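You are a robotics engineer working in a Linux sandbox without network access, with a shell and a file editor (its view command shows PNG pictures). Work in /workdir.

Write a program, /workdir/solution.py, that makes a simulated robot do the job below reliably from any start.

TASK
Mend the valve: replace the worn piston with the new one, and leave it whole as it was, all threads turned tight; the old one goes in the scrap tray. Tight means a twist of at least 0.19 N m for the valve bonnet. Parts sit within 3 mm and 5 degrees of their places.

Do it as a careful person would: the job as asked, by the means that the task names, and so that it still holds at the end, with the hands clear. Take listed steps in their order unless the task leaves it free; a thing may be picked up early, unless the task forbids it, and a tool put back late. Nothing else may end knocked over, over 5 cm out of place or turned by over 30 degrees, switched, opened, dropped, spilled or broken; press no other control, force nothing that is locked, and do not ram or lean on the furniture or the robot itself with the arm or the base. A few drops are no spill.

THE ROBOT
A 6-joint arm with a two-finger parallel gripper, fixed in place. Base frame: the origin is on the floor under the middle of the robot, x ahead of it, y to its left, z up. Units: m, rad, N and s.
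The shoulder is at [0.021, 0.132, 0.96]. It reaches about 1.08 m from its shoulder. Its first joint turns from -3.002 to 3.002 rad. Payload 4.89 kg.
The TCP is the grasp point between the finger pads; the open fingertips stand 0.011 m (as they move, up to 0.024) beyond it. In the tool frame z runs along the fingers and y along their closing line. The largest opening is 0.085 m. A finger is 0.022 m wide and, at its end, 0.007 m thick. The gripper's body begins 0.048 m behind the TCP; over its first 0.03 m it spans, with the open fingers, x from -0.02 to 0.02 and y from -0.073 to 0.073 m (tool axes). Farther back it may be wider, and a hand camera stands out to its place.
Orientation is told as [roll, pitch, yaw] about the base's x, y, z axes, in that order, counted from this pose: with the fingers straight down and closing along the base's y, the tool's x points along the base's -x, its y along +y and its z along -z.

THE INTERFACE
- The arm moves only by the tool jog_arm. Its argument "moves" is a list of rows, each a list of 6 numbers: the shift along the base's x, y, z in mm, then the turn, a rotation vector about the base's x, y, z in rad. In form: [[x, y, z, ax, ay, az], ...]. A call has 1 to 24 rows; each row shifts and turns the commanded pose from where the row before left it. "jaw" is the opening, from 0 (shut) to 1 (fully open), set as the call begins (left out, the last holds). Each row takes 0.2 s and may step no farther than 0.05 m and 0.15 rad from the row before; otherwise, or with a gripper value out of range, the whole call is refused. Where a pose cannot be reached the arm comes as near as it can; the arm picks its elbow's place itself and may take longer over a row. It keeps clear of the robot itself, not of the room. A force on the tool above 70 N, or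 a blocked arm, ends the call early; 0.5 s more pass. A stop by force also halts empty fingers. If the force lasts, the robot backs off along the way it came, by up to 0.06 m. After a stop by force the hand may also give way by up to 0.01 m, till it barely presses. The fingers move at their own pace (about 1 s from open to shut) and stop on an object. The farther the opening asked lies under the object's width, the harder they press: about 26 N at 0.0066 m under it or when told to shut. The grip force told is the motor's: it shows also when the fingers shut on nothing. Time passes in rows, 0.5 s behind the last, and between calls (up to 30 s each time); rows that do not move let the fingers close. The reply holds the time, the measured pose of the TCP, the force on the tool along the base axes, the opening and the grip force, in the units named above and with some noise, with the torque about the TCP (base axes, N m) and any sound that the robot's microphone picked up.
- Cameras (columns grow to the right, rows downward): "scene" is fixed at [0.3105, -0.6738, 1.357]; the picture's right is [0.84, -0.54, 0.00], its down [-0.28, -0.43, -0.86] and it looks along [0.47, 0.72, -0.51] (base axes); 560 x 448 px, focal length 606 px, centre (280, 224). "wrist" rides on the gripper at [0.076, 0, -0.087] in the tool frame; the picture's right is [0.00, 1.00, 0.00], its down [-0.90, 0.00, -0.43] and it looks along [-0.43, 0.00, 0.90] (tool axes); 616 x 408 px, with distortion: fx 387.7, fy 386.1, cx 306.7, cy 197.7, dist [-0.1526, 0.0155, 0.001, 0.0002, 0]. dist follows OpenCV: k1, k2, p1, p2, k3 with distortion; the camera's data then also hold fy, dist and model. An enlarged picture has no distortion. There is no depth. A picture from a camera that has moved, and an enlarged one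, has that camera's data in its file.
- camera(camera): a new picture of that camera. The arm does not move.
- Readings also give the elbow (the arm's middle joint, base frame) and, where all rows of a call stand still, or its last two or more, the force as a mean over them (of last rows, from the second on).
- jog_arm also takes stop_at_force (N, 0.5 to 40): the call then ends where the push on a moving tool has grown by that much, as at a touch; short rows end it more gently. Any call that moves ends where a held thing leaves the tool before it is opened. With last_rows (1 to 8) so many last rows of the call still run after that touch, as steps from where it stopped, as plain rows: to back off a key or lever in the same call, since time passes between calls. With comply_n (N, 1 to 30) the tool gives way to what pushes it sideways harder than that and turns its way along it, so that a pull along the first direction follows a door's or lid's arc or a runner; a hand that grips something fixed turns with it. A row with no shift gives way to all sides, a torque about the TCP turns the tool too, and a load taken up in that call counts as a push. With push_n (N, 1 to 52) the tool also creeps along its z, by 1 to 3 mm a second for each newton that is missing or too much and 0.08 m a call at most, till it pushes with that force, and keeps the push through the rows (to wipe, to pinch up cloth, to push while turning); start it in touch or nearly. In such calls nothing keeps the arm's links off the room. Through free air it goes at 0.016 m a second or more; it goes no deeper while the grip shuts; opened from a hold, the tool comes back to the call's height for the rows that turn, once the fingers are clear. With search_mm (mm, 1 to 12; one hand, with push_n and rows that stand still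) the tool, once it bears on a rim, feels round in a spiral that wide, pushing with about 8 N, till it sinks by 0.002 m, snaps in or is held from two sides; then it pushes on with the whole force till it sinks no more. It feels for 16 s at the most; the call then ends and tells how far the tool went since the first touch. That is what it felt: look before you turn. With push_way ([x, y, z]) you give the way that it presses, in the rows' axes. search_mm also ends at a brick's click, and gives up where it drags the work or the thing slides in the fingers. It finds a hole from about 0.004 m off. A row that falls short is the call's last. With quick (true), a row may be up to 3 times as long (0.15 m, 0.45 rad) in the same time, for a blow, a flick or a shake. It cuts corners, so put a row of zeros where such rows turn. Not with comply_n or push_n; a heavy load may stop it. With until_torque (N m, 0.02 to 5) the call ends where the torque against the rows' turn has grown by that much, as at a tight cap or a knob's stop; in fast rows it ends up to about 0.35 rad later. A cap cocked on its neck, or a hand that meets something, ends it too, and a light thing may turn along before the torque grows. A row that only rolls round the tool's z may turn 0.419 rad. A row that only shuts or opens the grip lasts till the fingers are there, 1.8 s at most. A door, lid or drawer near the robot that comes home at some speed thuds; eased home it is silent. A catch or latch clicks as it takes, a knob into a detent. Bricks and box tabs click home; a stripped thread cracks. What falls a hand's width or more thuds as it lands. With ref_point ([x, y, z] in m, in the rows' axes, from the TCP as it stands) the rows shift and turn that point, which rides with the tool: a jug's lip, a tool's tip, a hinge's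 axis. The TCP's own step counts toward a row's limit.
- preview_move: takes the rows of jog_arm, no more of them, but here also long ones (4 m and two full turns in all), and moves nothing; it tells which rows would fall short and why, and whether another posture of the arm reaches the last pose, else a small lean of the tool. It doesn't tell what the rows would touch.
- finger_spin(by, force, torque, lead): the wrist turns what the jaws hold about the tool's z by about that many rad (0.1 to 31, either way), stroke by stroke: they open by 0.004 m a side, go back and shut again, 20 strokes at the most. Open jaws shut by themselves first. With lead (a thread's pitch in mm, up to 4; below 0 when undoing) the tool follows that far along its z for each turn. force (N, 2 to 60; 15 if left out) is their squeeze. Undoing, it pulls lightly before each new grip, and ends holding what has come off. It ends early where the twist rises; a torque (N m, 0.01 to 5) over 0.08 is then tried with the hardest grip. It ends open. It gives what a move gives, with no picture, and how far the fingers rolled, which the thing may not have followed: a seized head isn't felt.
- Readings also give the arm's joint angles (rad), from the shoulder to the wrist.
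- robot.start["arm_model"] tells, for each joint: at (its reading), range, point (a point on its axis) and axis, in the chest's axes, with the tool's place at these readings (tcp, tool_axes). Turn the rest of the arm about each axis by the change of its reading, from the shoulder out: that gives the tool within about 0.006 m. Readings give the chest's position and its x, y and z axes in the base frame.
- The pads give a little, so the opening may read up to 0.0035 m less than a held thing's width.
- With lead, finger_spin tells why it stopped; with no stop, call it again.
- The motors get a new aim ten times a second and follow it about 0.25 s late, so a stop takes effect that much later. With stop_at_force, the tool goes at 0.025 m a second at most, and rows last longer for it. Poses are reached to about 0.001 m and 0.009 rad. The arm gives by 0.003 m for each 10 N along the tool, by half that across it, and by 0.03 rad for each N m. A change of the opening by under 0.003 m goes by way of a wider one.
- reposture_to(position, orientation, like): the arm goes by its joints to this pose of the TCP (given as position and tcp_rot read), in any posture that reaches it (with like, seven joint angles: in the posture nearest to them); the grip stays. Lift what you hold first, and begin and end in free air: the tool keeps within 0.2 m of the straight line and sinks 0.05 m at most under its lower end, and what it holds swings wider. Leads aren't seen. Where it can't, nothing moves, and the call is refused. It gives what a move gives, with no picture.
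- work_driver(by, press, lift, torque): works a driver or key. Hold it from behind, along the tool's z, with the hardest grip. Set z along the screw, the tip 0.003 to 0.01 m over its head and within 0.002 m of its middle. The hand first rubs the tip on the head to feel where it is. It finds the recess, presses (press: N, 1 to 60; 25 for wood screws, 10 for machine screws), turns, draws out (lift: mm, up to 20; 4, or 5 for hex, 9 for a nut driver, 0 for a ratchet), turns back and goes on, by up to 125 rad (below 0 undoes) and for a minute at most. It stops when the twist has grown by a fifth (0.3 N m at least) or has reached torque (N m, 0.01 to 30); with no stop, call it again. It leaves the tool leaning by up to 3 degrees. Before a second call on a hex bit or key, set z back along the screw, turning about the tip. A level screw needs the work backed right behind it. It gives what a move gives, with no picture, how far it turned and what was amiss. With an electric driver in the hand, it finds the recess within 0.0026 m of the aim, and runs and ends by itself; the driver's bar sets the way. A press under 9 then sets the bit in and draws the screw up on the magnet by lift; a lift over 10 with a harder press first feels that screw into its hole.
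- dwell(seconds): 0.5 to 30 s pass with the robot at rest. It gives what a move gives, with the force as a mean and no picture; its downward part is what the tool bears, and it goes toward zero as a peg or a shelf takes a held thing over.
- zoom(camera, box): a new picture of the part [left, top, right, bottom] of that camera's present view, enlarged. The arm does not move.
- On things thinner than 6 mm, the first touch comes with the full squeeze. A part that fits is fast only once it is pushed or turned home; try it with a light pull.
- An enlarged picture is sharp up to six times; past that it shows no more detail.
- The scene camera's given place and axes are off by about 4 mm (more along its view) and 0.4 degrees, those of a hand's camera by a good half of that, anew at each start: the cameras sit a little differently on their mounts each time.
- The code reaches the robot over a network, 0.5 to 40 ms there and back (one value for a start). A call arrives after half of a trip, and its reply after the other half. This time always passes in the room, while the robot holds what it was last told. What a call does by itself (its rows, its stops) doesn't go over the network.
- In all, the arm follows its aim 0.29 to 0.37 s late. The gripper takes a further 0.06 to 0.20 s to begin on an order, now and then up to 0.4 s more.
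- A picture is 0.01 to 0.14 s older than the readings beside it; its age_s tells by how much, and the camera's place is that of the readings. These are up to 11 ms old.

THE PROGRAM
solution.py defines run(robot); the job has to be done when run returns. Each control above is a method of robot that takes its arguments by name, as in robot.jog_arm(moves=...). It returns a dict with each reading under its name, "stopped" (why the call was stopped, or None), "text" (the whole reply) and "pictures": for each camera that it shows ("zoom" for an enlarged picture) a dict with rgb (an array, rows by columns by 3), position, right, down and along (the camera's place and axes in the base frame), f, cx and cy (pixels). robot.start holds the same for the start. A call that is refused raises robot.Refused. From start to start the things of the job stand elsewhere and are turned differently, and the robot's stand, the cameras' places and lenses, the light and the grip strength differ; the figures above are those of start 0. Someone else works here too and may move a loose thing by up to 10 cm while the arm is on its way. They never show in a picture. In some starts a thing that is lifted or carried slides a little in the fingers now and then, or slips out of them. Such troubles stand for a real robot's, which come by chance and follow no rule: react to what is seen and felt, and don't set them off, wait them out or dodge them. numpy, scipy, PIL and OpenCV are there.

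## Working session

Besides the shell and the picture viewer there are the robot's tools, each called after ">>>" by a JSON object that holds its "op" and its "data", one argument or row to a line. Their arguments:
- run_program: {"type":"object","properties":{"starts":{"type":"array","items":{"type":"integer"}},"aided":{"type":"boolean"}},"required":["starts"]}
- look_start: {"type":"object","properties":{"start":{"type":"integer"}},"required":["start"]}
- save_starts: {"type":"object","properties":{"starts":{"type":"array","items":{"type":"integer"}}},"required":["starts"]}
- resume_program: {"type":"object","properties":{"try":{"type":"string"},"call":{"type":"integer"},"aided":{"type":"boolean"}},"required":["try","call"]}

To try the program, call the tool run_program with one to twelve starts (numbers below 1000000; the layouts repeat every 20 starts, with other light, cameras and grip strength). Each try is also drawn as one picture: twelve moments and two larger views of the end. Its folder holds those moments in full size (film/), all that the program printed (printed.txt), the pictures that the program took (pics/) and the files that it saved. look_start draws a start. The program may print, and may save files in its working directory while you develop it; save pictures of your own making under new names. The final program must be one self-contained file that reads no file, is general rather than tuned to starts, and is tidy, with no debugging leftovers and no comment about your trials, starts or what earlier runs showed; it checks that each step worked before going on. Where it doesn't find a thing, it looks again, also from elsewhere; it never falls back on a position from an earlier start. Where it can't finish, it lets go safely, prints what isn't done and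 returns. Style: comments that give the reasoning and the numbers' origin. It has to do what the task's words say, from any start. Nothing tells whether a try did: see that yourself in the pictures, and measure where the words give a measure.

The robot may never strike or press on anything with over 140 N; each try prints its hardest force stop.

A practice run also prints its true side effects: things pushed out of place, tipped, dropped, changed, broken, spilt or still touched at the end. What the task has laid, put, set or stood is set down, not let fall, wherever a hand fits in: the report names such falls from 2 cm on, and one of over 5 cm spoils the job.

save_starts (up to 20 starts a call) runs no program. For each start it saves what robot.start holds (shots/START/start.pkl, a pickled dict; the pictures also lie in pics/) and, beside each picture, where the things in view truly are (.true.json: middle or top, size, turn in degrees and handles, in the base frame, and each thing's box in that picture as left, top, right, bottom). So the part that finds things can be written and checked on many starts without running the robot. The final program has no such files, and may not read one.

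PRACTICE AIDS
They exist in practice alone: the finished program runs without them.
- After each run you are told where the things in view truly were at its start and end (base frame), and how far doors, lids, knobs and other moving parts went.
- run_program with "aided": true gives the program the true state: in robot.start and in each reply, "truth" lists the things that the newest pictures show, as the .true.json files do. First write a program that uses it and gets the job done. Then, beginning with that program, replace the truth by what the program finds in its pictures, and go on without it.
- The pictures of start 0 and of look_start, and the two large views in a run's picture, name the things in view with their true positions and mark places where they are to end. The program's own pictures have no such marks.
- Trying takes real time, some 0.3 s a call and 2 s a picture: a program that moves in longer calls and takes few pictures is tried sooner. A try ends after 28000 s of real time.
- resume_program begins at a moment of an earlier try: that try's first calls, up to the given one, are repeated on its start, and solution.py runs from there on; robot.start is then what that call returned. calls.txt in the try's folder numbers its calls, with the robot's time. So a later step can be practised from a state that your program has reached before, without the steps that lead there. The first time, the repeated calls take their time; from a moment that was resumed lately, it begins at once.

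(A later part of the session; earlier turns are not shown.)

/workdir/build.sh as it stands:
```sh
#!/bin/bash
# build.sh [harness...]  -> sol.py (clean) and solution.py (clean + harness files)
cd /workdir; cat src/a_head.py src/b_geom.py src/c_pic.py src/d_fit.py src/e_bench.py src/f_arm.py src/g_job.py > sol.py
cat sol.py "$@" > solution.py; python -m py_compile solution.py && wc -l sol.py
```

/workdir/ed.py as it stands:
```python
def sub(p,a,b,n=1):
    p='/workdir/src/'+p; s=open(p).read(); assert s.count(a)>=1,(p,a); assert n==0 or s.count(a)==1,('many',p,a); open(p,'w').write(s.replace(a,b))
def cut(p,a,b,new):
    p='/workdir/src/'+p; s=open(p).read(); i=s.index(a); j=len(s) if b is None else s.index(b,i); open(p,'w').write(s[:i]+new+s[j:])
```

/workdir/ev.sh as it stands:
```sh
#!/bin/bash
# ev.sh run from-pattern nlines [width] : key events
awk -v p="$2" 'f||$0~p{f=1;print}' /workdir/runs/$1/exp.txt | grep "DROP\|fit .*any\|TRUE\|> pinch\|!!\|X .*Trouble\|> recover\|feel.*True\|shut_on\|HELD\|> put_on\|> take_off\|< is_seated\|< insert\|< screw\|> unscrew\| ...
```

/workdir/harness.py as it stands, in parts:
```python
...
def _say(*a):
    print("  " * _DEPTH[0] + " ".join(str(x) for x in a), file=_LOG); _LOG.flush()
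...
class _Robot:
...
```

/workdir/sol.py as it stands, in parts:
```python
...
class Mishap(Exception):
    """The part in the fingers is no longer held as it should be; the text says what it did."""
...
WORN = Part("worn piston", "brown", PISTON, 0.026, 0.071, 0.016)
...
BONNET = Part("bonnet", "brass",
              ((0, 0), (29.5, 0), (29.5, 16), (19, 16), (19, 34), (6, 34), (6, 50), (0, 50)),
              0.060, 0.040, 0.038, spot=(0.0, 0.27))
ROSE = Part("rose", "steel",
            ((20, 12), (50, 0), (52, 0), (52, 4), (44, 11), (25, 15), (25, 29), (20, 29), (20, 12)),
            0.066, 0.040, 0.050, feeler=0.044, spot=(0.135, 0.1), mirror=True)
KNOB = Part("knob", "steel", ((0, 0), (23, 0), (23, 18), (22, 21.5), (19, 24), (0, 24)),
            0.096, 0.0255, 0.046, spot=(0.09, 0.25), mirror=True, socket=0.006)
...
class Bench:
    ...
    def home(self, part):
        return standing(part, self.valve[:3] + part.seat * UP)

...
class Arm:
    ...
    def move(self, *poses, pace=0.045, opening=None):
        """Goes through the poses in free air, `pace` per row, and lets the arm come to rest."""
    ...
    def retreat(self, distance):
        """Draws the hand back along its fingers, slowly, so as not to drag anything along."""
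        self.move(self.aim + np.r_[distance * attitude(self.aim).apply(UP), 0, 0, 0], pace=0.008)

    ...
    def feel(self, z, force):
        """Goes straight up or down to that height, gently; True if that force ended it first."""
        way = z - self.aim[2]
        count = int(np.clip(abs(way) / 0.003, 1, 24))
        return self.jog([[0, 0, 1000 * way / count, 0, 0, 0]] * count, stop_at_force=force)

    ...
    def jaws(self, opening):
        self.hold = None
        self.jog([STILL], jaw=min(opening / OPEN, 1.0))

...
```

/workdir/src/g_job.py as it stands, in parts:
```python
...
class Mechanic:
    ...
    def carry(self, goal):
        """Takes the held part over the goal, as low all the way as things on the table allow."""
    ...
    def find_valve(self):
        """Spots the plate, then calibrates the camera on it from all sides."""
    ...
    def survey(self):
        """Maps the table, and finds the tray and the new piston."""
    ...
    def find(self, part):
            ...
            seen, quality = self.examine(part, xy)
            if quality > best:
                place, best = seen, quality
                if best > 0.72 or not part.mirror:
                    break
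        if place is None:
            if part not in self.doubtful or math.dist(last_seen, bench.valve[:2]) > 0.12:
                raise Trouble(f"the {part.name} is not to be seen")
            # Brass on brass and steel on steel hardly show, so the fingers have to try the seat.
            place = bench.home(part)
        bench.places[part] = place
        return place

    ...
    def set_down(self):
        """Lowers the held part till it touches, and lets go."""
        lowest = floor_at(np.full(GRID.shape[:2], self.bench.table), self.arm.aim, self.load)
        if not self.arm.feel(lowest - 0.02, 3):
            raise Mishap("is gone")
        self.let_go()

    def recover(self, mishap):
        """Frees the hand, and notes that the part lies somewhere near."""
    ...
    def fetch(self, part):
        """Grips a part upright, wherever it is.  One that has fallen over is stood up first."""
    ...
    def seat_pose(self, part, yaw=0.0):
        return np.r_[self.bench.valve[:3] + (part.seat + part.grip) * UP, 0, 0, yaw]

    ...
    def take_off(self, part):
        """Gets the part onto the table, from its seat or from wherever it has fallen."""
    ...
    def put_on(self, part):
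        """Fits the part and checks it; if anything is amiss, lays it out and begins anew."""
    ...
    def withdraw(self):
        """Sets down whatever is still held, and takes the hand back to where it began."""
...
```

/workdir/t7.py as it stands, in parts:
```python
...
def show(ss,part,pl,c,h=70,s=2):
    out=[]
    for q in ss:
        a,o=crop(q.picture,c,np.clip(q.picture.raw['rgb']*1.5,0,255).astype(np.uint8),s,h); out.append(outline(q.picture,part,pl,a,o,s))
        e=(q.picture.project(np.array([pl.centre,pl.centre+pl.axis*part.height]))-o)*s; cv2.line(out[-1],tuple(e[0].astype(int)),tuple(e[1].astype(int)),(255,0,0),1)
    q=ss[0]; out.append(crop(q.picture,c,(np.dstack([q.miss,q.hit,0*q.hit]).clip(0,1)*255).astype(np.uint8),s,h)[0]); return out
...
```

```bash
cd /workdir && python - <<'EOF'
from ed import *
sub('g_job.py','''            # Brass on brass and steel on steel hardly show, so the fingers have to try the seat.
            place = bench.home(part)
''','''            # Brass on brass and steel on steel hardly show.  So at the valve, examined last, a weak
            # fit tells of a cocked part; without one, the fingers have to try the seat.
            place = bench.home(part)
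            if quality > 0.25 and 0.01 < math.dist(seen.centre, place.centre) < 0.03:
                place = seen
''')
EOF
awk 'length > 100 {print FILENAME":"FNR": "length": "$0}' src/*.py
cat > under_t.py <<'EOF'
STACK = (WORN,) + STACK[1:]
def run(robot):
    m = Mechanic(_Robot(robot)); rng = np.random.default_rng(int(np.asarray(robot.start["pictures"]["scene"]["rgb"]).sum()))
    try:
        m.find_valve(); m.survey()
        for part in (KNOB, ROSE): m.take_off(part)
        a = m.arm
        try:
            m.fetch(BONNET); h = rng.uniform(-1.3, 1.3)
            a.move(m.seat_pose(BONNET) + [0, 0, 0.03, 0, 0, 0]); a.move(a.aim + [0.006 * math.cos(h), 0.006 * math.sin(h), 0, 0, 0, 0])
            a.feel(a.aim[2] - 0.02, 2); a.jaws(0.07); _say("DROP bonnet"); a.retreat(0.05); raise Mishap("slipped")
        except Mishap as e: m.recover(e)
        m.take_off(BONNET); m.put_on(BONNET)
        m.fetch(KNOB); s = rng.choice([-1, 1])
        m.carry(np.r_[m.bench.valve[:2] + [s * rng.uniform(0.056, 0.08), rng.uniform(-0.03, 0.03)], 0, 0, 0, 0]); m.set_down(); m.doubtful.add(KNOB)
        m.put_on(ROSE); m.put_on(KNOB); m.withdraw()
        print("ok")
    except Exception: _say(_tb.format_exc()); print(_tb.format_exc()[-70:])
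EOF
./build.sh harness.py under_t.py
```

```text
1594 sol.py
```

>>> {"op": "run_program", "data": {
  "starts": [0,2,6,13],
  "aided": true
}}

```text
start 0: the program ran to its end; ended at 835 s after 439 calls; force stops 0; side effects: none; picture: runs/043_start0/film.png
truly, at the start (base frame, m): new piston middle [0.694, -0.01, 0.771], turned 69.0 degrees; chrome rose middle [0.79, 0.1, 0.821], turned -90.0 degrees; push knob middle [0.79, 0.1, 0.848], turned -90.0 degrees; scrap top [0.782, -0.239, 0.744], turned -145.0 degrees
truly, at the end (base frame, m): new piston middle [0.694, -0.01, 0.771], turned 69.0 degrees; chrome rose middle [0.79, 0.1, 0.821], turned -91.0 degrees; push knob middle [0.79, 0.1, 0.848], turned -90.0 degrees; scrap top [0.782, -0.239, 0.744], turned -145.0 degrees
the bonnet slipped
ok

start 2: the program ran to its end; ended at 781 s after 414 calls; force stops 0; side effects: none; picture: runs/043_start2/film.png
truly, at the start (base frame, m): new piston middle [0.619, -0.257, 0.771], turned -77.0 degrees; chrome rose middle [0.79, -0.1, 0.821], turned -90.0 degrees; push knob middle [0.79, -0.1, 0.848], turned -90.0 degrees; scrap top [0.799, -0.346, 0.744], turned -92.0 degrees
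truly, at the end (base frame, m): new piston middle [0.619, -0.257, 0.771], turned -77.0 degrees; chrome rose middle [0.791, -0.1, 0.821], turned -86.0 degrees; push knob middle [0.79, -0.1, 0.848], turned -84.0 degrees; scrap top [0.799, -0.346, 0.744], turned -92.0 degrees
the bonnet slipped
standing the bonnet up
ok

start 6: the program ran to its end; ended at 1042 s after 514 calls; force stops 0; side effects: none; picture: runs/043_start6/film.png
truly, at the start (base frame, m): new piston middle [0.781, -0.023, 0.771], turned -118.0 degrees; chrome rose middle [0.89, 0.05, 0.821], turned -90.0 degrees; push knob middle [0.89, 0.05, 0.848], turned -90.0 degrees; scrap top [0.853, -0.173, 0.744], turned -96.0 degrees
truly, at the end (base frame, m): new piston middle [0.781, -0.023, 0.771], turned -118.0 degrees; chrome rose middle [0.89, 0.05, 0.821], turned -87.0 degrees; push knob middle [0.89, 0.05, 0.848], turned 6.0 degrees; scrap top [0.853, -0.173, 0.744], turned -96.0 degrees
the bonnet slipped
standing the bonnet up
standing the knob up
ok

start 13: the program ran to its end; ended at 1018 s after 530 calls; force stops 0; side effects: none; picture: runs/043_start13/film.png
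truly, at the start (base frame, m): new piston middle [0.69, -0.22, 0.771], turned -83.0 degrees; chrome rose middle [0.74, -0.05, 0.821], turned -90.0 degrees; push knob middle [0.74, -0.05, 0.848], turned -90.0 degrees; scrap top [0.79, -0.32, 0.744], turned -90.0 degrees; scrap tray middle [0.79, -0.32, 0.757], turned -90.0 degrees
truly, at the end (base frame, m): new piston middle [0.69, -0.22, 0.771], turned -83.0 degrees; chrome rose middle [0.741, -0.05, 0.821], turned -89.0 degrees; push knob middle [0.74, -0.05, 0.848], turned -90.0 degrees; scrap top [0.79, -0.32, 0.744], turned -90.0 degrees; scrap tray middle [0.79, -0.32, 0.757], turned -90.0 degrees
the bonnet slipped
standing the bonnet up
ok
```

```bash
cd /workdir && for r in runs/043_*; do echo $r; ./ev.sh ${r#runs/} "DROP bonnet" 9 120 | tail -6;  grep "^ *> take_off\|^ *> put_on\|< is_seated\|< insert\|X .*Trouble" $r/exp.txt | sed 's/  */ /g; s/| t.*//' | tr -d '\n' | cut -c1-700; echo; grep "feel 0.85[0-9]* 5" $r/exp.txt | sed 's/  */ /g' | cut -c1-70; done
```

```text
runs/043_start0
 fit bonnet 4 any P([0.7906 0.1 0.8301] tilt 3 head 7) q 0.25
 fit bonnet 4 any P([0.7907 0.1 0.8302] tilt 3 head -2) q 0.26
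 > pinch bonnet G([0.79 0.1 0.847 0. 0. 0. ] w0.038 end None c0.0)
 < shut_on 0.0380 0.0030 = True t301 p[ 0.7901 0.1 0.8474 0.002 0.002 -0.003 ] o0.0373 F[0.5, -0.4, 0.7] Tz-0.02
 > unscrew 
 < shut_on 0.0380 = True t307 p[ 0.7901 0.1001 0.8479 -0.002 0. -2.599 ] o0.0371 F[-0.8, 1.1, 0.0] Tz-0.01
> take_off knob> take_off rose> take_off bonnet> put_on bonnet < insert = True  < is_seated = True > put_on rose < insert = True  < is_seated = True > put_on knob > take_off rose < insert = False  > put_on rose < insert = True  < is_seated = True  < insert = True  < is_seated = True 

 < feel 0.8511 5 = True | t581.1 p[ 0.7903 0.1002 0.8573 -0.004 0.002 
 < feel 0.8511 5 = True | t775.3 p[0.7895 0.1 0.8572 0.004 0. 0. ] o0.
runs/043_start13
 fit bonnet 4 any P([ 0.7487 -0.0459 0.8325] tilt 21 head 26) q 0.32
 fit bonnet 4 any P([ 0.7488 -0.0458 0.8324] tilt 20 head 27) q 0.33
 > pinch bonnet G([ 0.75 -0.045 0.851 0. 0. 0.477] w0.038 end [-0.36 1.57] c-0.2)
 < shut_on 0.0380 0.0030 = True t300 p[ 0.7499 -0.0453 0.8504 -0.003 -0.002 0.473 ] o0.0376 F[0.1, -0.2, 0.5] Tz0.03
 HELD bonnet [-0.1 2.9 6.7] tilt 2
 < feel 0.7634 3 = True t313 p[ 0.5743 0.2013 0.7824 -0.001 -0.359 1.574 ] o0.037 F[0.3, 0.1, -2.1] Tz0.03
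> take_off knob> take_off rose> take_off bonnet> put_on bonnet < insert = True  < is_seated = True > put_on rose < insert = True  < is_seated = True > put_on knob > take_off rose < insert = False  > put_on rose < insert = True  < is_seated = True  < insert = True  < is_seated = True 

 < feel 0.8515 5 = True | t546.1 p[ 0.741 -0.0496 0.8572 0.005 -0.002 
 < feel 0.8515 5 = True | t961.7 p[ 0.7403 -0.051 0.8571 -0.002 0. -0.
runs/043_start2
 fit bonnet 4 any P([ 0.8001 -0.1 0.8327] tilt 21 head 2) q 0.33
 fit bonnet 4 any P([ 0.8002 -0.1001 0.8324] tilt 21 head 1) q 0.34
 > pinch bonnet G([ 0.805 -0.1 0.846 0. 0.349 0.02 ] w0.038 end [-0.02 1.57] c-0.3)
 < shut_on 0.0380 0.0030 = True t302 p[ 0.8052 -0.1002 0.8465 0.002 0.352 0.021 ] o0.0375 F[0.4, 0.5, 0.3] Tz-0.03
 HELD bonnet [-0.2 -0.6 0.3] tilt 1
 < feel 0.7600 3 = True t316 p[ 0.6225 0.127 0.7791 0.005 -0.014 1.574 ] o0.0375 F[-0.3, 0.3, -1.8] Tz0.01
> take_off knob> take_off rose> take_off bonnet> put_on bonnet < insert = True  < is_seated = True > put_on rose < insert = True  < is_seated = True > put_on knob > take_off rose < insert = False  > put_on rose < insert = True  < is_seated = True  < insert = True  < is_seated = True 

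 < feel 0.8512 5 = True | t526.2 p[ 0.7899 -0.1007 0.857 0. 0. 0. ] o0
 < feel 0.8512 5 = True | t722.3 p[ 0.7904 -0.1004 0.8571 0.003 -0.005
runs/043_start6
 fit bonnet 4 any P([0.8984 0.0538 0.8321] tilt 20 head 27) q 0.32
 fit bonnet 4 any P([0.8984 0.0538 0.832 ] tilt 21 head 27) q 0.33
 > pinch bonnet G([0.899 0.054 0.85 0. 0. 0.478] w0.038 end [-0.36 1.57] c-0.2)
 < shut_on 0.0380 0.0030 = True t286 p[0.8999 0.0542 0.8506 0.002 0. 0.482 ] o0.0375 F[0.0, 1.3, 0.7] Tz-0.01
 HELD bonnet [-0.5 3.6 6.7] tilt 2
 < feel 0.7631 3 = True t300 p[ 0.7289 0.2725 0.7818 0. -0.361 1.577 ] o0.0375 F[0.0, 0.2, -1.8] Tz0.03
> take_off knob> take_off rose> take_off bonnet> put_on bonnet < insert = True  < is_seated = True > put_on rose < insert = True  < is_seated = True > put_on knob > take_off rose < insert = False  > put_on rose < insert = True  < is_seated = True  < insert = True  < is_seated = True 

 < feel 0.8512 5 = True | t515.7 p[ 0.8897 0.05 0.857 -0.003 0.002 0.0
 < feel 0.8512 5 = True | t984.6 p[ 0.8907 0.0496 0.8571 -0.004 -0.002
```

```bash
cd /workdir && python - <<'EOF'
from ed import *
sub('g_job.py','quality > 0.25 and 0.01 < math.dist','quality > 0.25 and 0.005 < math.dist')
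EOF
./build.sh && cmp sol.py solution.py && rm -rf src_bak4 && cp -r src src_bak4
```

```text
1594 sol.py
```

>>> {"op": "run_program", "data": {
  "starts": [408,409,410,411,412,413,414,415,416,417,418,419]
}}

```text
start 408: the program ran to its end; ended at 560 s after 318 calls; force stops 0; side effects: none; picture: runs/044_start408/film.png
truly, at the start (base frame, m): new piston middle [0.674, -0.188, 0.771], turned 99.0 degrees; chrome rose middle [0.74, 0.0, 0.821], turned -90.0 degrees; push knob middle [0.74, 0.0, 0.848], turned -90.0 degrees; scrap top [0.772, -0.311, 0.744], turned -93.0 degrees; scrap tray middle [0.772, -0.311, 0.757], turned -93.0 degrees
truly, at the end (base frame, m): chrome rose middle [0.74, 0.0, 0.821], turned -90.0 degrees; push knob middle [0.74, 0.0, 0.848], turned -90.0 degrees; worn piston middle [0.766, -0.279, 0.775], turned -90.0 degrees; scrap top [0.772, -0.311, 0.744], turned -93.0 degrees; scrap tray middle [0.772, -0.311, 0.757], turned -93.0 degrees
The valve is mended.

start 409: the program ran to its end; ended at 531 s after 317 calls; force stops 0; side effects: none; picture: runs/044_start409/film.png
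truly, at the start (base frame, m): new piston middle [0.659, -0.201, 0.771], turned -56.0 degrees; chrome rose middle [0.84, -0.05, 0.821], turned -90.0 degrees; push knob middle [0.84, -0.05, 0.848], turned -90.0 degrees; scrap top [0.854, -0.364, 0.744], turned -79.0 degrees
truly, at the end (base frame, m): chrome rose middle [0.841, -0.05, 0.821], turned -90.0 degrees; push knob middle [0.84, -0.05, 0.848], turned -90.0 degrees; worn piston middle [0.842, -0.336, 0.775], turned -90.0 degrees; scrap top [0.854, -0.364, 0.744], turned -79.0 degrees
The valve is mended.

start 410: the program ran to its end; ended at 700 s after 392 calls; force stops 0; side effects: none; picture: runs/044_start410/film.png
truly, at the start (base frame, m): new piston middle [0.523, -0.107, 0.771], turned -158.0 degrees; chrome rose middle [0.69, 0.0, 0.821], turned -90.0 degrees; push knob middle [0.69, 0.0, 0.848], turned -90.0 degrees; scrap top [0.644, -0.262, 0.744], turned 128.0 degrees; scrap tray middle [0.644, -0.262, 0.757], turned 128.0 degrees; valve leaflet middle [0.916, -0.027, 0.873], turned -93.0 degrees
truly, at the end (base frame, m): chrome rose middle [0.69, 0.0, 0.821], turned -90.0 degrees; push knob middle [0.69, 0.0, 0.848], turned -90.0 degrees; worn piston middle [0.617, -0.248, 0.775], turned -89.0 degrees; scrap top [0.644, -0.262, 0.744], turned 128.0 degrees; scrap tray middle [0.644, -0.262, 0.757], turned 128.0 degrees; valve leaflet middle [0.916, -0.027, 0.873], turned -93.0 degrees
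the rose slipped
the rose slipped
The valve is mended.

start 411: the program ran to its end; ended at 924 s after 474 calls; force stops 0; side effects: none; picture: runs/044_start411/film.png
truly, at the start (base frame, m): new piston middle [0.698, -0.11, 0.771], turned 175.0 degrees; chrome rose middle [0.79, 0.05, 0.821], turned -90.0 degrees; push knob middle [0.79, 0.05, 0.848], turned -90.0 degrees; scrap top [0.87, -0.25, 0.744], turned 40.0 degrees
truly, at the end (base frame, m): chrome rose middle [0.791, 0.05, 0.821], turned -90.0 degrees; push knob middle [0.79, 0.05, 0.848], turned -97.0 degrees; worn piston middle [0.845, -0.262, 0.775], turned -84.0 degrees; scrap top [0.87, -0.251, 0.744], turned 40.0 degrees
the knob slipped
the bonnet slipped
The valve is mended.

start 412: the program ran to its end; ended at 520 s after 315 calls; force stops 0; side effects: none; picture: runs/044_start412/film.png
truly, at the start (base frame, m): new piston middle [0.654, -0.058, 0.771], turned 160.0 degrees; chrome rose middle [0.74, 0.1, 0.821], turned -90.0 degrees; push knob middle [0.74, 0.1, 0.848], turned -90.0 degrees; scrap top [0.777, -0.202, 0.744], turned -110.0 degrees
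truly, at the end (base frame, m): chrome rose middle [0.739, 0.1, 0.821], turned -91.0 degrees; push knob middle [0.74, 0.1, 0.848], turned -90.0 degrees; worn piston middle [0.762, -0.213, 0.775], turned -90.0 degrees; scrap top [0.777, -0.202, 0.744], turned -110.0 degrees
The valve is mended.

start 413: the program ran to its end; ended at 763 s after 407 calls; force stops 0; side effects: none; picture: runs/044_start413/film.png
truly, at the start (base frame, m): new piston middle [0.69, -0.22, 0.771], turned -83.0 degrees; chrome rose middle [0.74, -0.05, 0.821], turned -90.0 degrees; push knob middle [0.74, -0.05, 0.848], turned -90.0 degrees; scrap top [0.79, -0.32, 0.744], turned -90.0 degrees
truly, at the end (base frame, m): chrome rose middle [0.74, -0.05, 0.821], turned -90.0 degrees; push knob middle [0.74, -0.05, 0.848], turned -22.0 degrees; worn piston middle [0.774, -0.296, 0.775], turned -90.0 degrees; scrap top [0.79, -0.32, 0.744], turned -90.0 degrees
standing the knob up
The valve is mended.

start 414: the program ran to its end; ended at 799 s after 467 calls; force stops 0; side effects: none; picture: runs/044_start414/film.png
truly, at the start (base frame, m): new piston middle [0.562, -0.167, 0.771], turned -105.0 degrees; chrome rose middle [0.74, 0.05, 0.821], turned -90.0 degrees; push knob middle [0.74, 0.05, 0.848], turned -90.0 degrees; scrap top [0.89, -0.204, 0.744], turned -76.0 degrees
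truly, at the end (base frame, m): chrome rose middle [0.739, 0.05, 0.821], turned -90.0 degrees; push knob middle [0.74, 0.05, 0.848], turned 68.0 degrees; worn piston middle [0.875, -0.178, 0.775], turned -90.0 degrees; scrap top [0.89, -0.204, 0.744], turned -76.0 degrees
the knob slipped
standing the knob up
standing the knob up
The valve is mended.

start 415: the program ran to its end; ended at 513 s after 307 calls; force stops 0; side effects: none; picture: runs/044_start415/film.png
truly, at the start (base frame, m): new piston middle [0.667, -0.109, 0.771], turned -19.0 degrees; chrome rose middle [0.79, 0.05, 0.821], turned -90.0 degrees; push knob middle [0.79, 0.05, 0.848], turned -90.0 degrees; scrap top [0.779, -0.209, 0.744], turned -91.0 degrees; scrap tray middle [0.779, -0.209, 0.757], turned -91.0 degrees
truly, at the end (base frame, m): chrome rose middle [0.79, 0.049, 0.821], turned -94.0 degrees; push knob middle [0.79, 0.05, 0.848], turned -84.0 degrees; worn piston middle [0.777, -0.185, 0.775], turned -85.0 degrees; scrap top [0.779, -0.209, 0.744], turned -91.0 degrees; scrap tray middle [0.779, -0.209, 0.757], turned -91.0 degrees
The valve is mended.

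start 416: the program ran to its end; ended at 606 s after 336 calls; force stops 0; side effects: none; picture: runs/044_start416/film.png
truly, at the start (base frame, m): new piston middle [0.776, -0.386, 0.771], turned -107.0 degrees; chrome rose middle [0.84, -0.05, 0.821], turned -90.0 degrees; push knob middle [0.84, -0.05, 0.848], turned -90.0 degrees; scrap top [0.906, -0.296, 0.744], turned -69.0 degrees
truly, at the end (base frame, m): chrome rose middle [0.84, -0.05, 0.821], turned -89.0 degrees; push knob middle [0.84, -0.05, 0.848], turned -90.0 degrees; worn piston middle [0.887, -0.269, 0.775], turned -90.0 degrees; scrap top [0.906, -0.296, 0.744], turned -69.0 degrees
The valve is mended.

start 417: the program ran to its end; ended at 706 s after 422 calls; force stops 0; side effects: none; picture: runs/044_start417/film.png
truly, at the start (base frame, m): new piston middle [0.889, 0.105, 0.771], turned -87.0 degrees; chrome rose middle [0.79, 0.05, 0.821], turned -90.0 degrees; push knob middle [0.79, 0.05, 0.848], turned -90.0 degrees; scrap top [0.752, -0.238, 0.744], turned -73.0 degrees
truly, at the end (base frame, m): chrome rose middle [0.79, 0.05, 0.821], turned -90.0 degrees; push knob middle [0.79, 0.05, 0.848], turned -58.0 degrees; worn piston middle [0.734, -0.216, 0.775], turned -90.0 degrees; scrap top [0.752, -0.238, 0.744], turned -73.0 degrees
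the knob slipped
the spring slipped
The valve is mended.

start 418: the program ran to its end; ended at 701 s after 421 calls; force stops 0; side effects: none; picture: runs/044_start418/film.png
truly, at the start (base frame, m): new piston middle [0.8, -0.256, 0.771], turned -126.0 degrees; chrome rose middle [0.79, -0.1, 0.821], turned -90.0 degrees; push knob middle [0.79, -0.1, 0.848], turned -90.0 degrees; scrap top [0.873, -0.402, 0.744], turned -73.0 degrees
truly, at the end (base frame, m): chrome rose middle [0.79, -0.1, 0.821], turned -89.0 degrees; push knob middle [0.79, -0.1, 0.848], turned -82.0 degrees; worn piston middle [0.852, -0.371, 0.775], turned -95.0 degrees
the rose slipped
The valve is mended.

start 419: the program ran to its end; ended at 695 s after 392 calls; force stops 0; side effects: none; picture: runs/044_start419/film.png
truly, at the start (base frame, m): new piston middle [0.72, -0.186, 0.771], turned -8.0 degrees; chrome rose middle [0.89, -0.1, 0.821], turned -90.0 degrees; push knob middle [0.89, -0.1, 0.848], turned -90.0 degrees; scrap top [0.829, -0.344, 0.744], turned -58.0 degrees
truly, at the end (base frame, m): chrome rose middle [0.89, -0.1, 0.821], turned -96.0 degrees; push knob middle [0.89, -0.1, 0.848], turned -12.0 degrees; worn piston middle [0.81, -0.325, 0.775], turned -95.0 degrees; scrap top [0.829, -0.344, 0.744], turned -58.0 degrees
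standing the knob up
The valve is mended.
```

```bash
cd /workdir && cat > ends.py <<'EOF'
import cv2,glob,sys,numpy as np
ims=[]
for d in sorted(glob.glob(f'runs/{sys.argv[1]}_*')):
    im=cv2.imread(d+'/film.png')[600:1000,70:570].copy(); cv2.putText(im,d[-3:],(5,25),0,0.9,(255,255,255),2); ims.append(im)
while len(ims)%4: ims.append(ims[0]*0)
cv2.imwrite('v/ends.png',np.vstack([np.hstack(ims[i:i+4]) for i in range(0,len(ims),4)]))
EOF
python ends.py 044; ls runs/044_start413/pics | grep -c png; ls runs/044_start413/pics | grep png | tr '\n' ' '; echo; ls runs/044_start419/pics | grep png | tr '\n' ' '
```

```text
64
000_scene.png 000_wrist.png 002_wrist.png 005_wrist.png 007_wrist.png 010_wrist.png 012_wrist.png 015_wrist.png 017_wrist.png 020_wrist.png 022_wrist.png 025_wrist.png 027_wrist.png 030_wrist.png 032_wrist.png 050_wrist.png 053_wrist.png 055_wrist.png 072_wrist.png 075_wrist.png 077_wrist.png 117_wrist.png 120_wrist.png 122_wrist.png 136_wrist.png 138_wrist.png 141_wrist.png 143_wrist.png 156_wrist.png 161_wrist.png 164_wrist.png 166_wrist.png 168_wrist.png 170_wrist.png 172_wrist.png 175_wrist.png 188_wrist.png 190_wrist.png 192_wrist.png 194_wrist.png 196_wrist.png 199_wrist.png 227_wrist.png 229_wrist.png 254_wrist.png 256_wrist.png 310_wrist.png 312_wrist.png 339_wrist.png 341_wrist.png 382_wrist.png 384_wrist.png 387_wrist.png 389_wrist.png 396_wrist.png 398_wrist.png 400_wrist.png 403_wrist.png 420_wrist.png 422_wrist.png 424_wrist.png 426_wrist.png 452_wrist.png 454_wrist.png 
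000_scene.png 000_wrist.png 002_wrist.png 005_wrist.png 007_wrist.png 010_wrist.png 012_wrist.png 015_wrist.png 017_wrist.png 020_wrist.png 022_wrist.png 025_wrist.png 027_wrist.png 030_wrist.png 032_wrist.png 050_wrist.png 053_wrist.png 073_wrist.png 076_wrist.png 116_wrist.png 119_wrist.png 137_wrist.png 139_wrist.png 142_wrist.png 144_wrist.png 157_wrist.png 162_wrist.png 165_wrist.png 167_wrist.png 169_wrist.png 171_wrist.png 173_wrist.png 176_wrist.png 199_wrist.png 201_wrist.png 226_wrist.png 228_wrist.png 298_wrist.png 300_wrist.png 328_wrist.png 330_wrist.png 356_wrist.png 358_wrist.png 360_wrist.png 362_wrist.png 371_wrist.png 373_wrist.png 375_wrist.png 377_wrist.png 399_wrist.png 401_wrist.png 403_wrist.png 405_wrist.png 436_wrist.png 439_wrist.png 
```

View /workdir/v/ends.png

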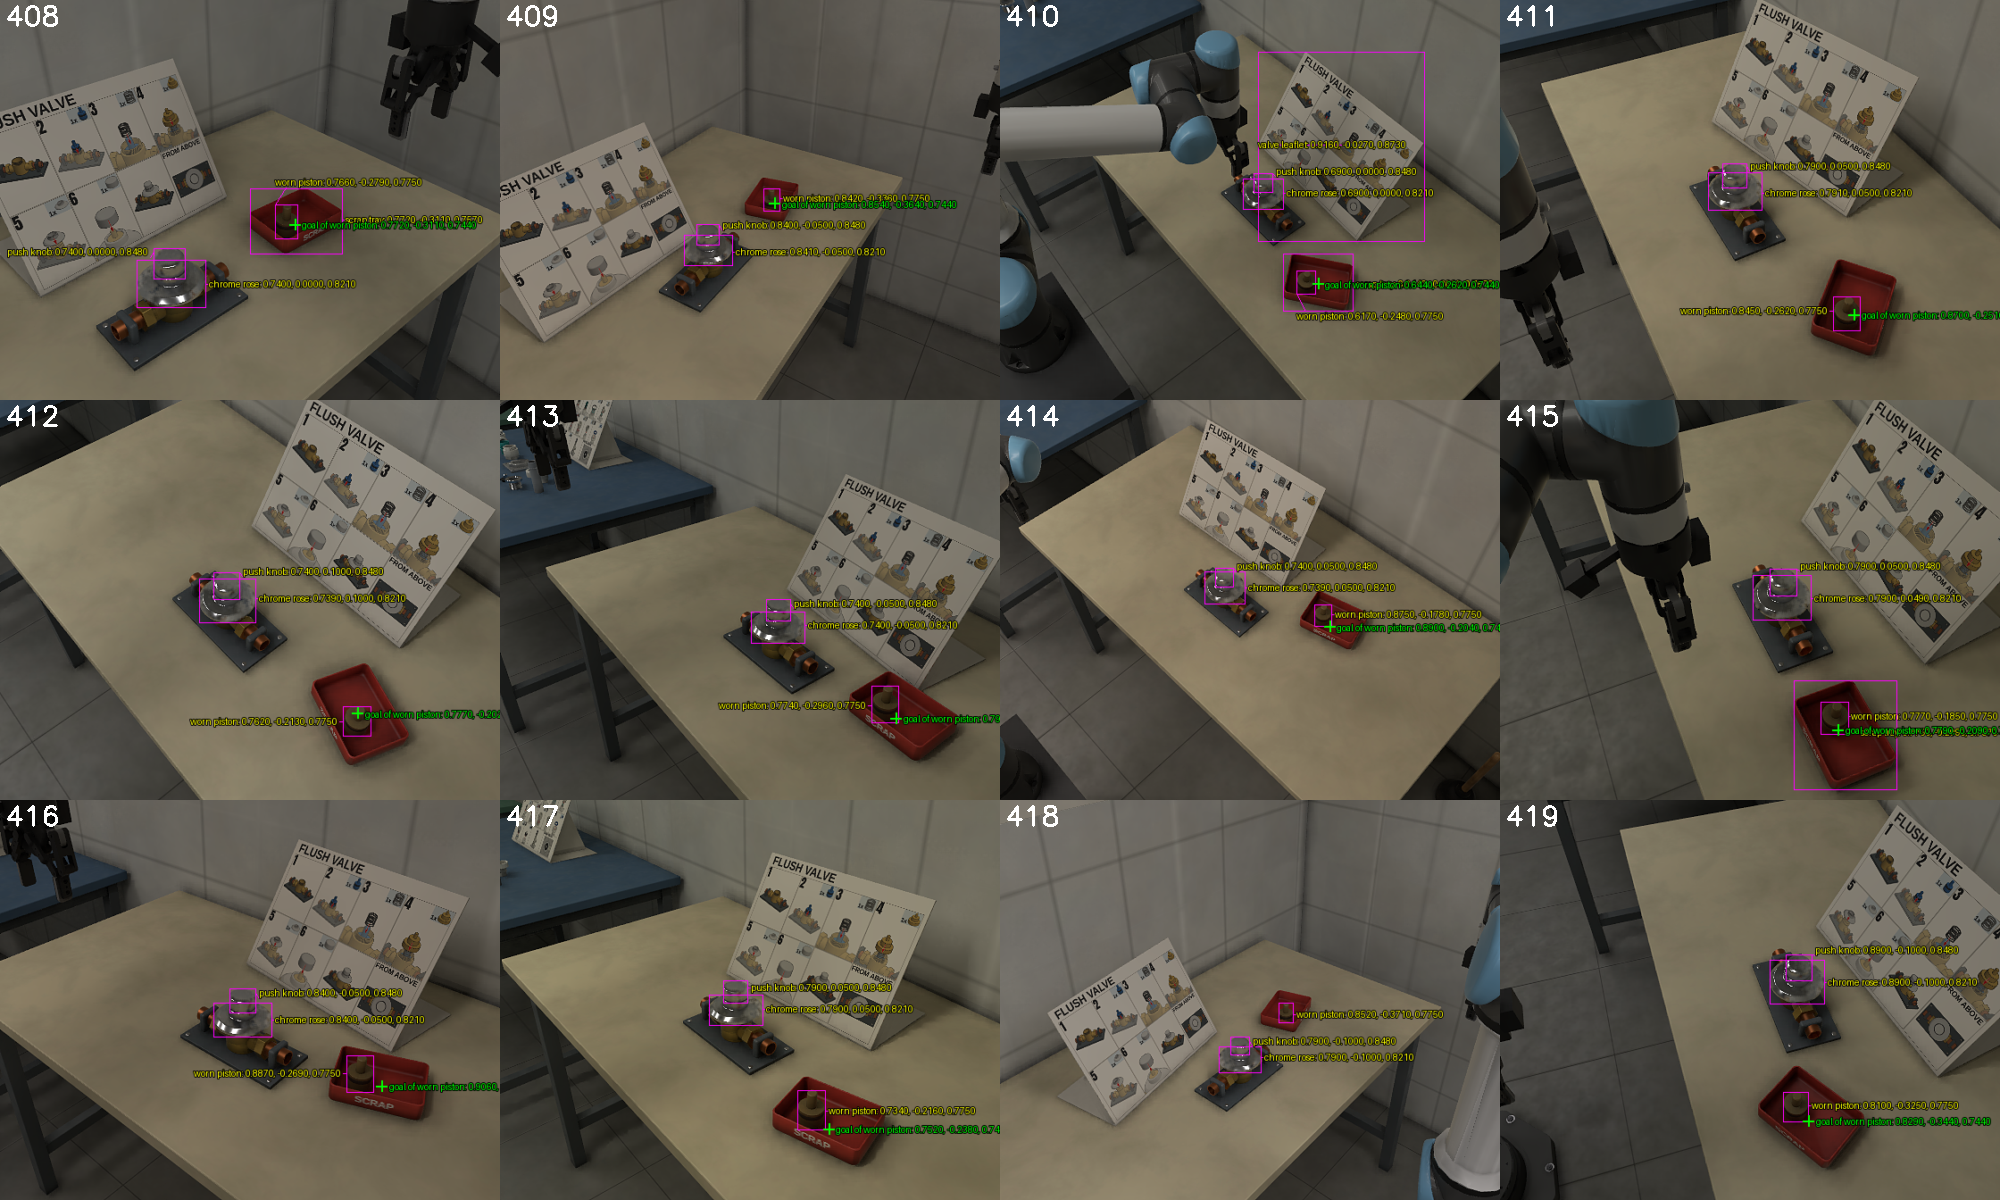

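```bash
cd /workdir && ls -la solution.py sol.py && wc -l solution.py && cat build.sh && ls runs | tail -15 && diff -rq src src_bak4; cat runs/044_start413/printed.txt | tail -40; echo ------; cat runs/044_start419/printed.txt | tail -40
```

```text
-rw-r--r-- 1 agent agent 79705 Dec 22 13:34 sol.py
-rw-r--r-- 1 agent agent 79705 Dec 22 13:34 solution.py
1594 solution.py
#!/bin/bash
# build.sh [harness...]  -> sol.py (clean) and solution.py (clean + harness files)
cd /workdir; cat src/a_head.py src/b_geom.py src/c_pic.py src/d_fit.py src/e_bench.py src/f_arm.py src/g_job.py > sol.py
cat sol.py "$@" > solution.py; python -m py_compile solution.py && wc -l sol.py
043_start13
043_start2
043_start6
044_start408
044_start409
044_start410
044_start411
044_start412
044_start413
044_start414
044_start415
044_start416
044_start417
044_start418
044_start419
standing the knob up
The valve is mended.
------
standing the knob up
The valve is mended.
```

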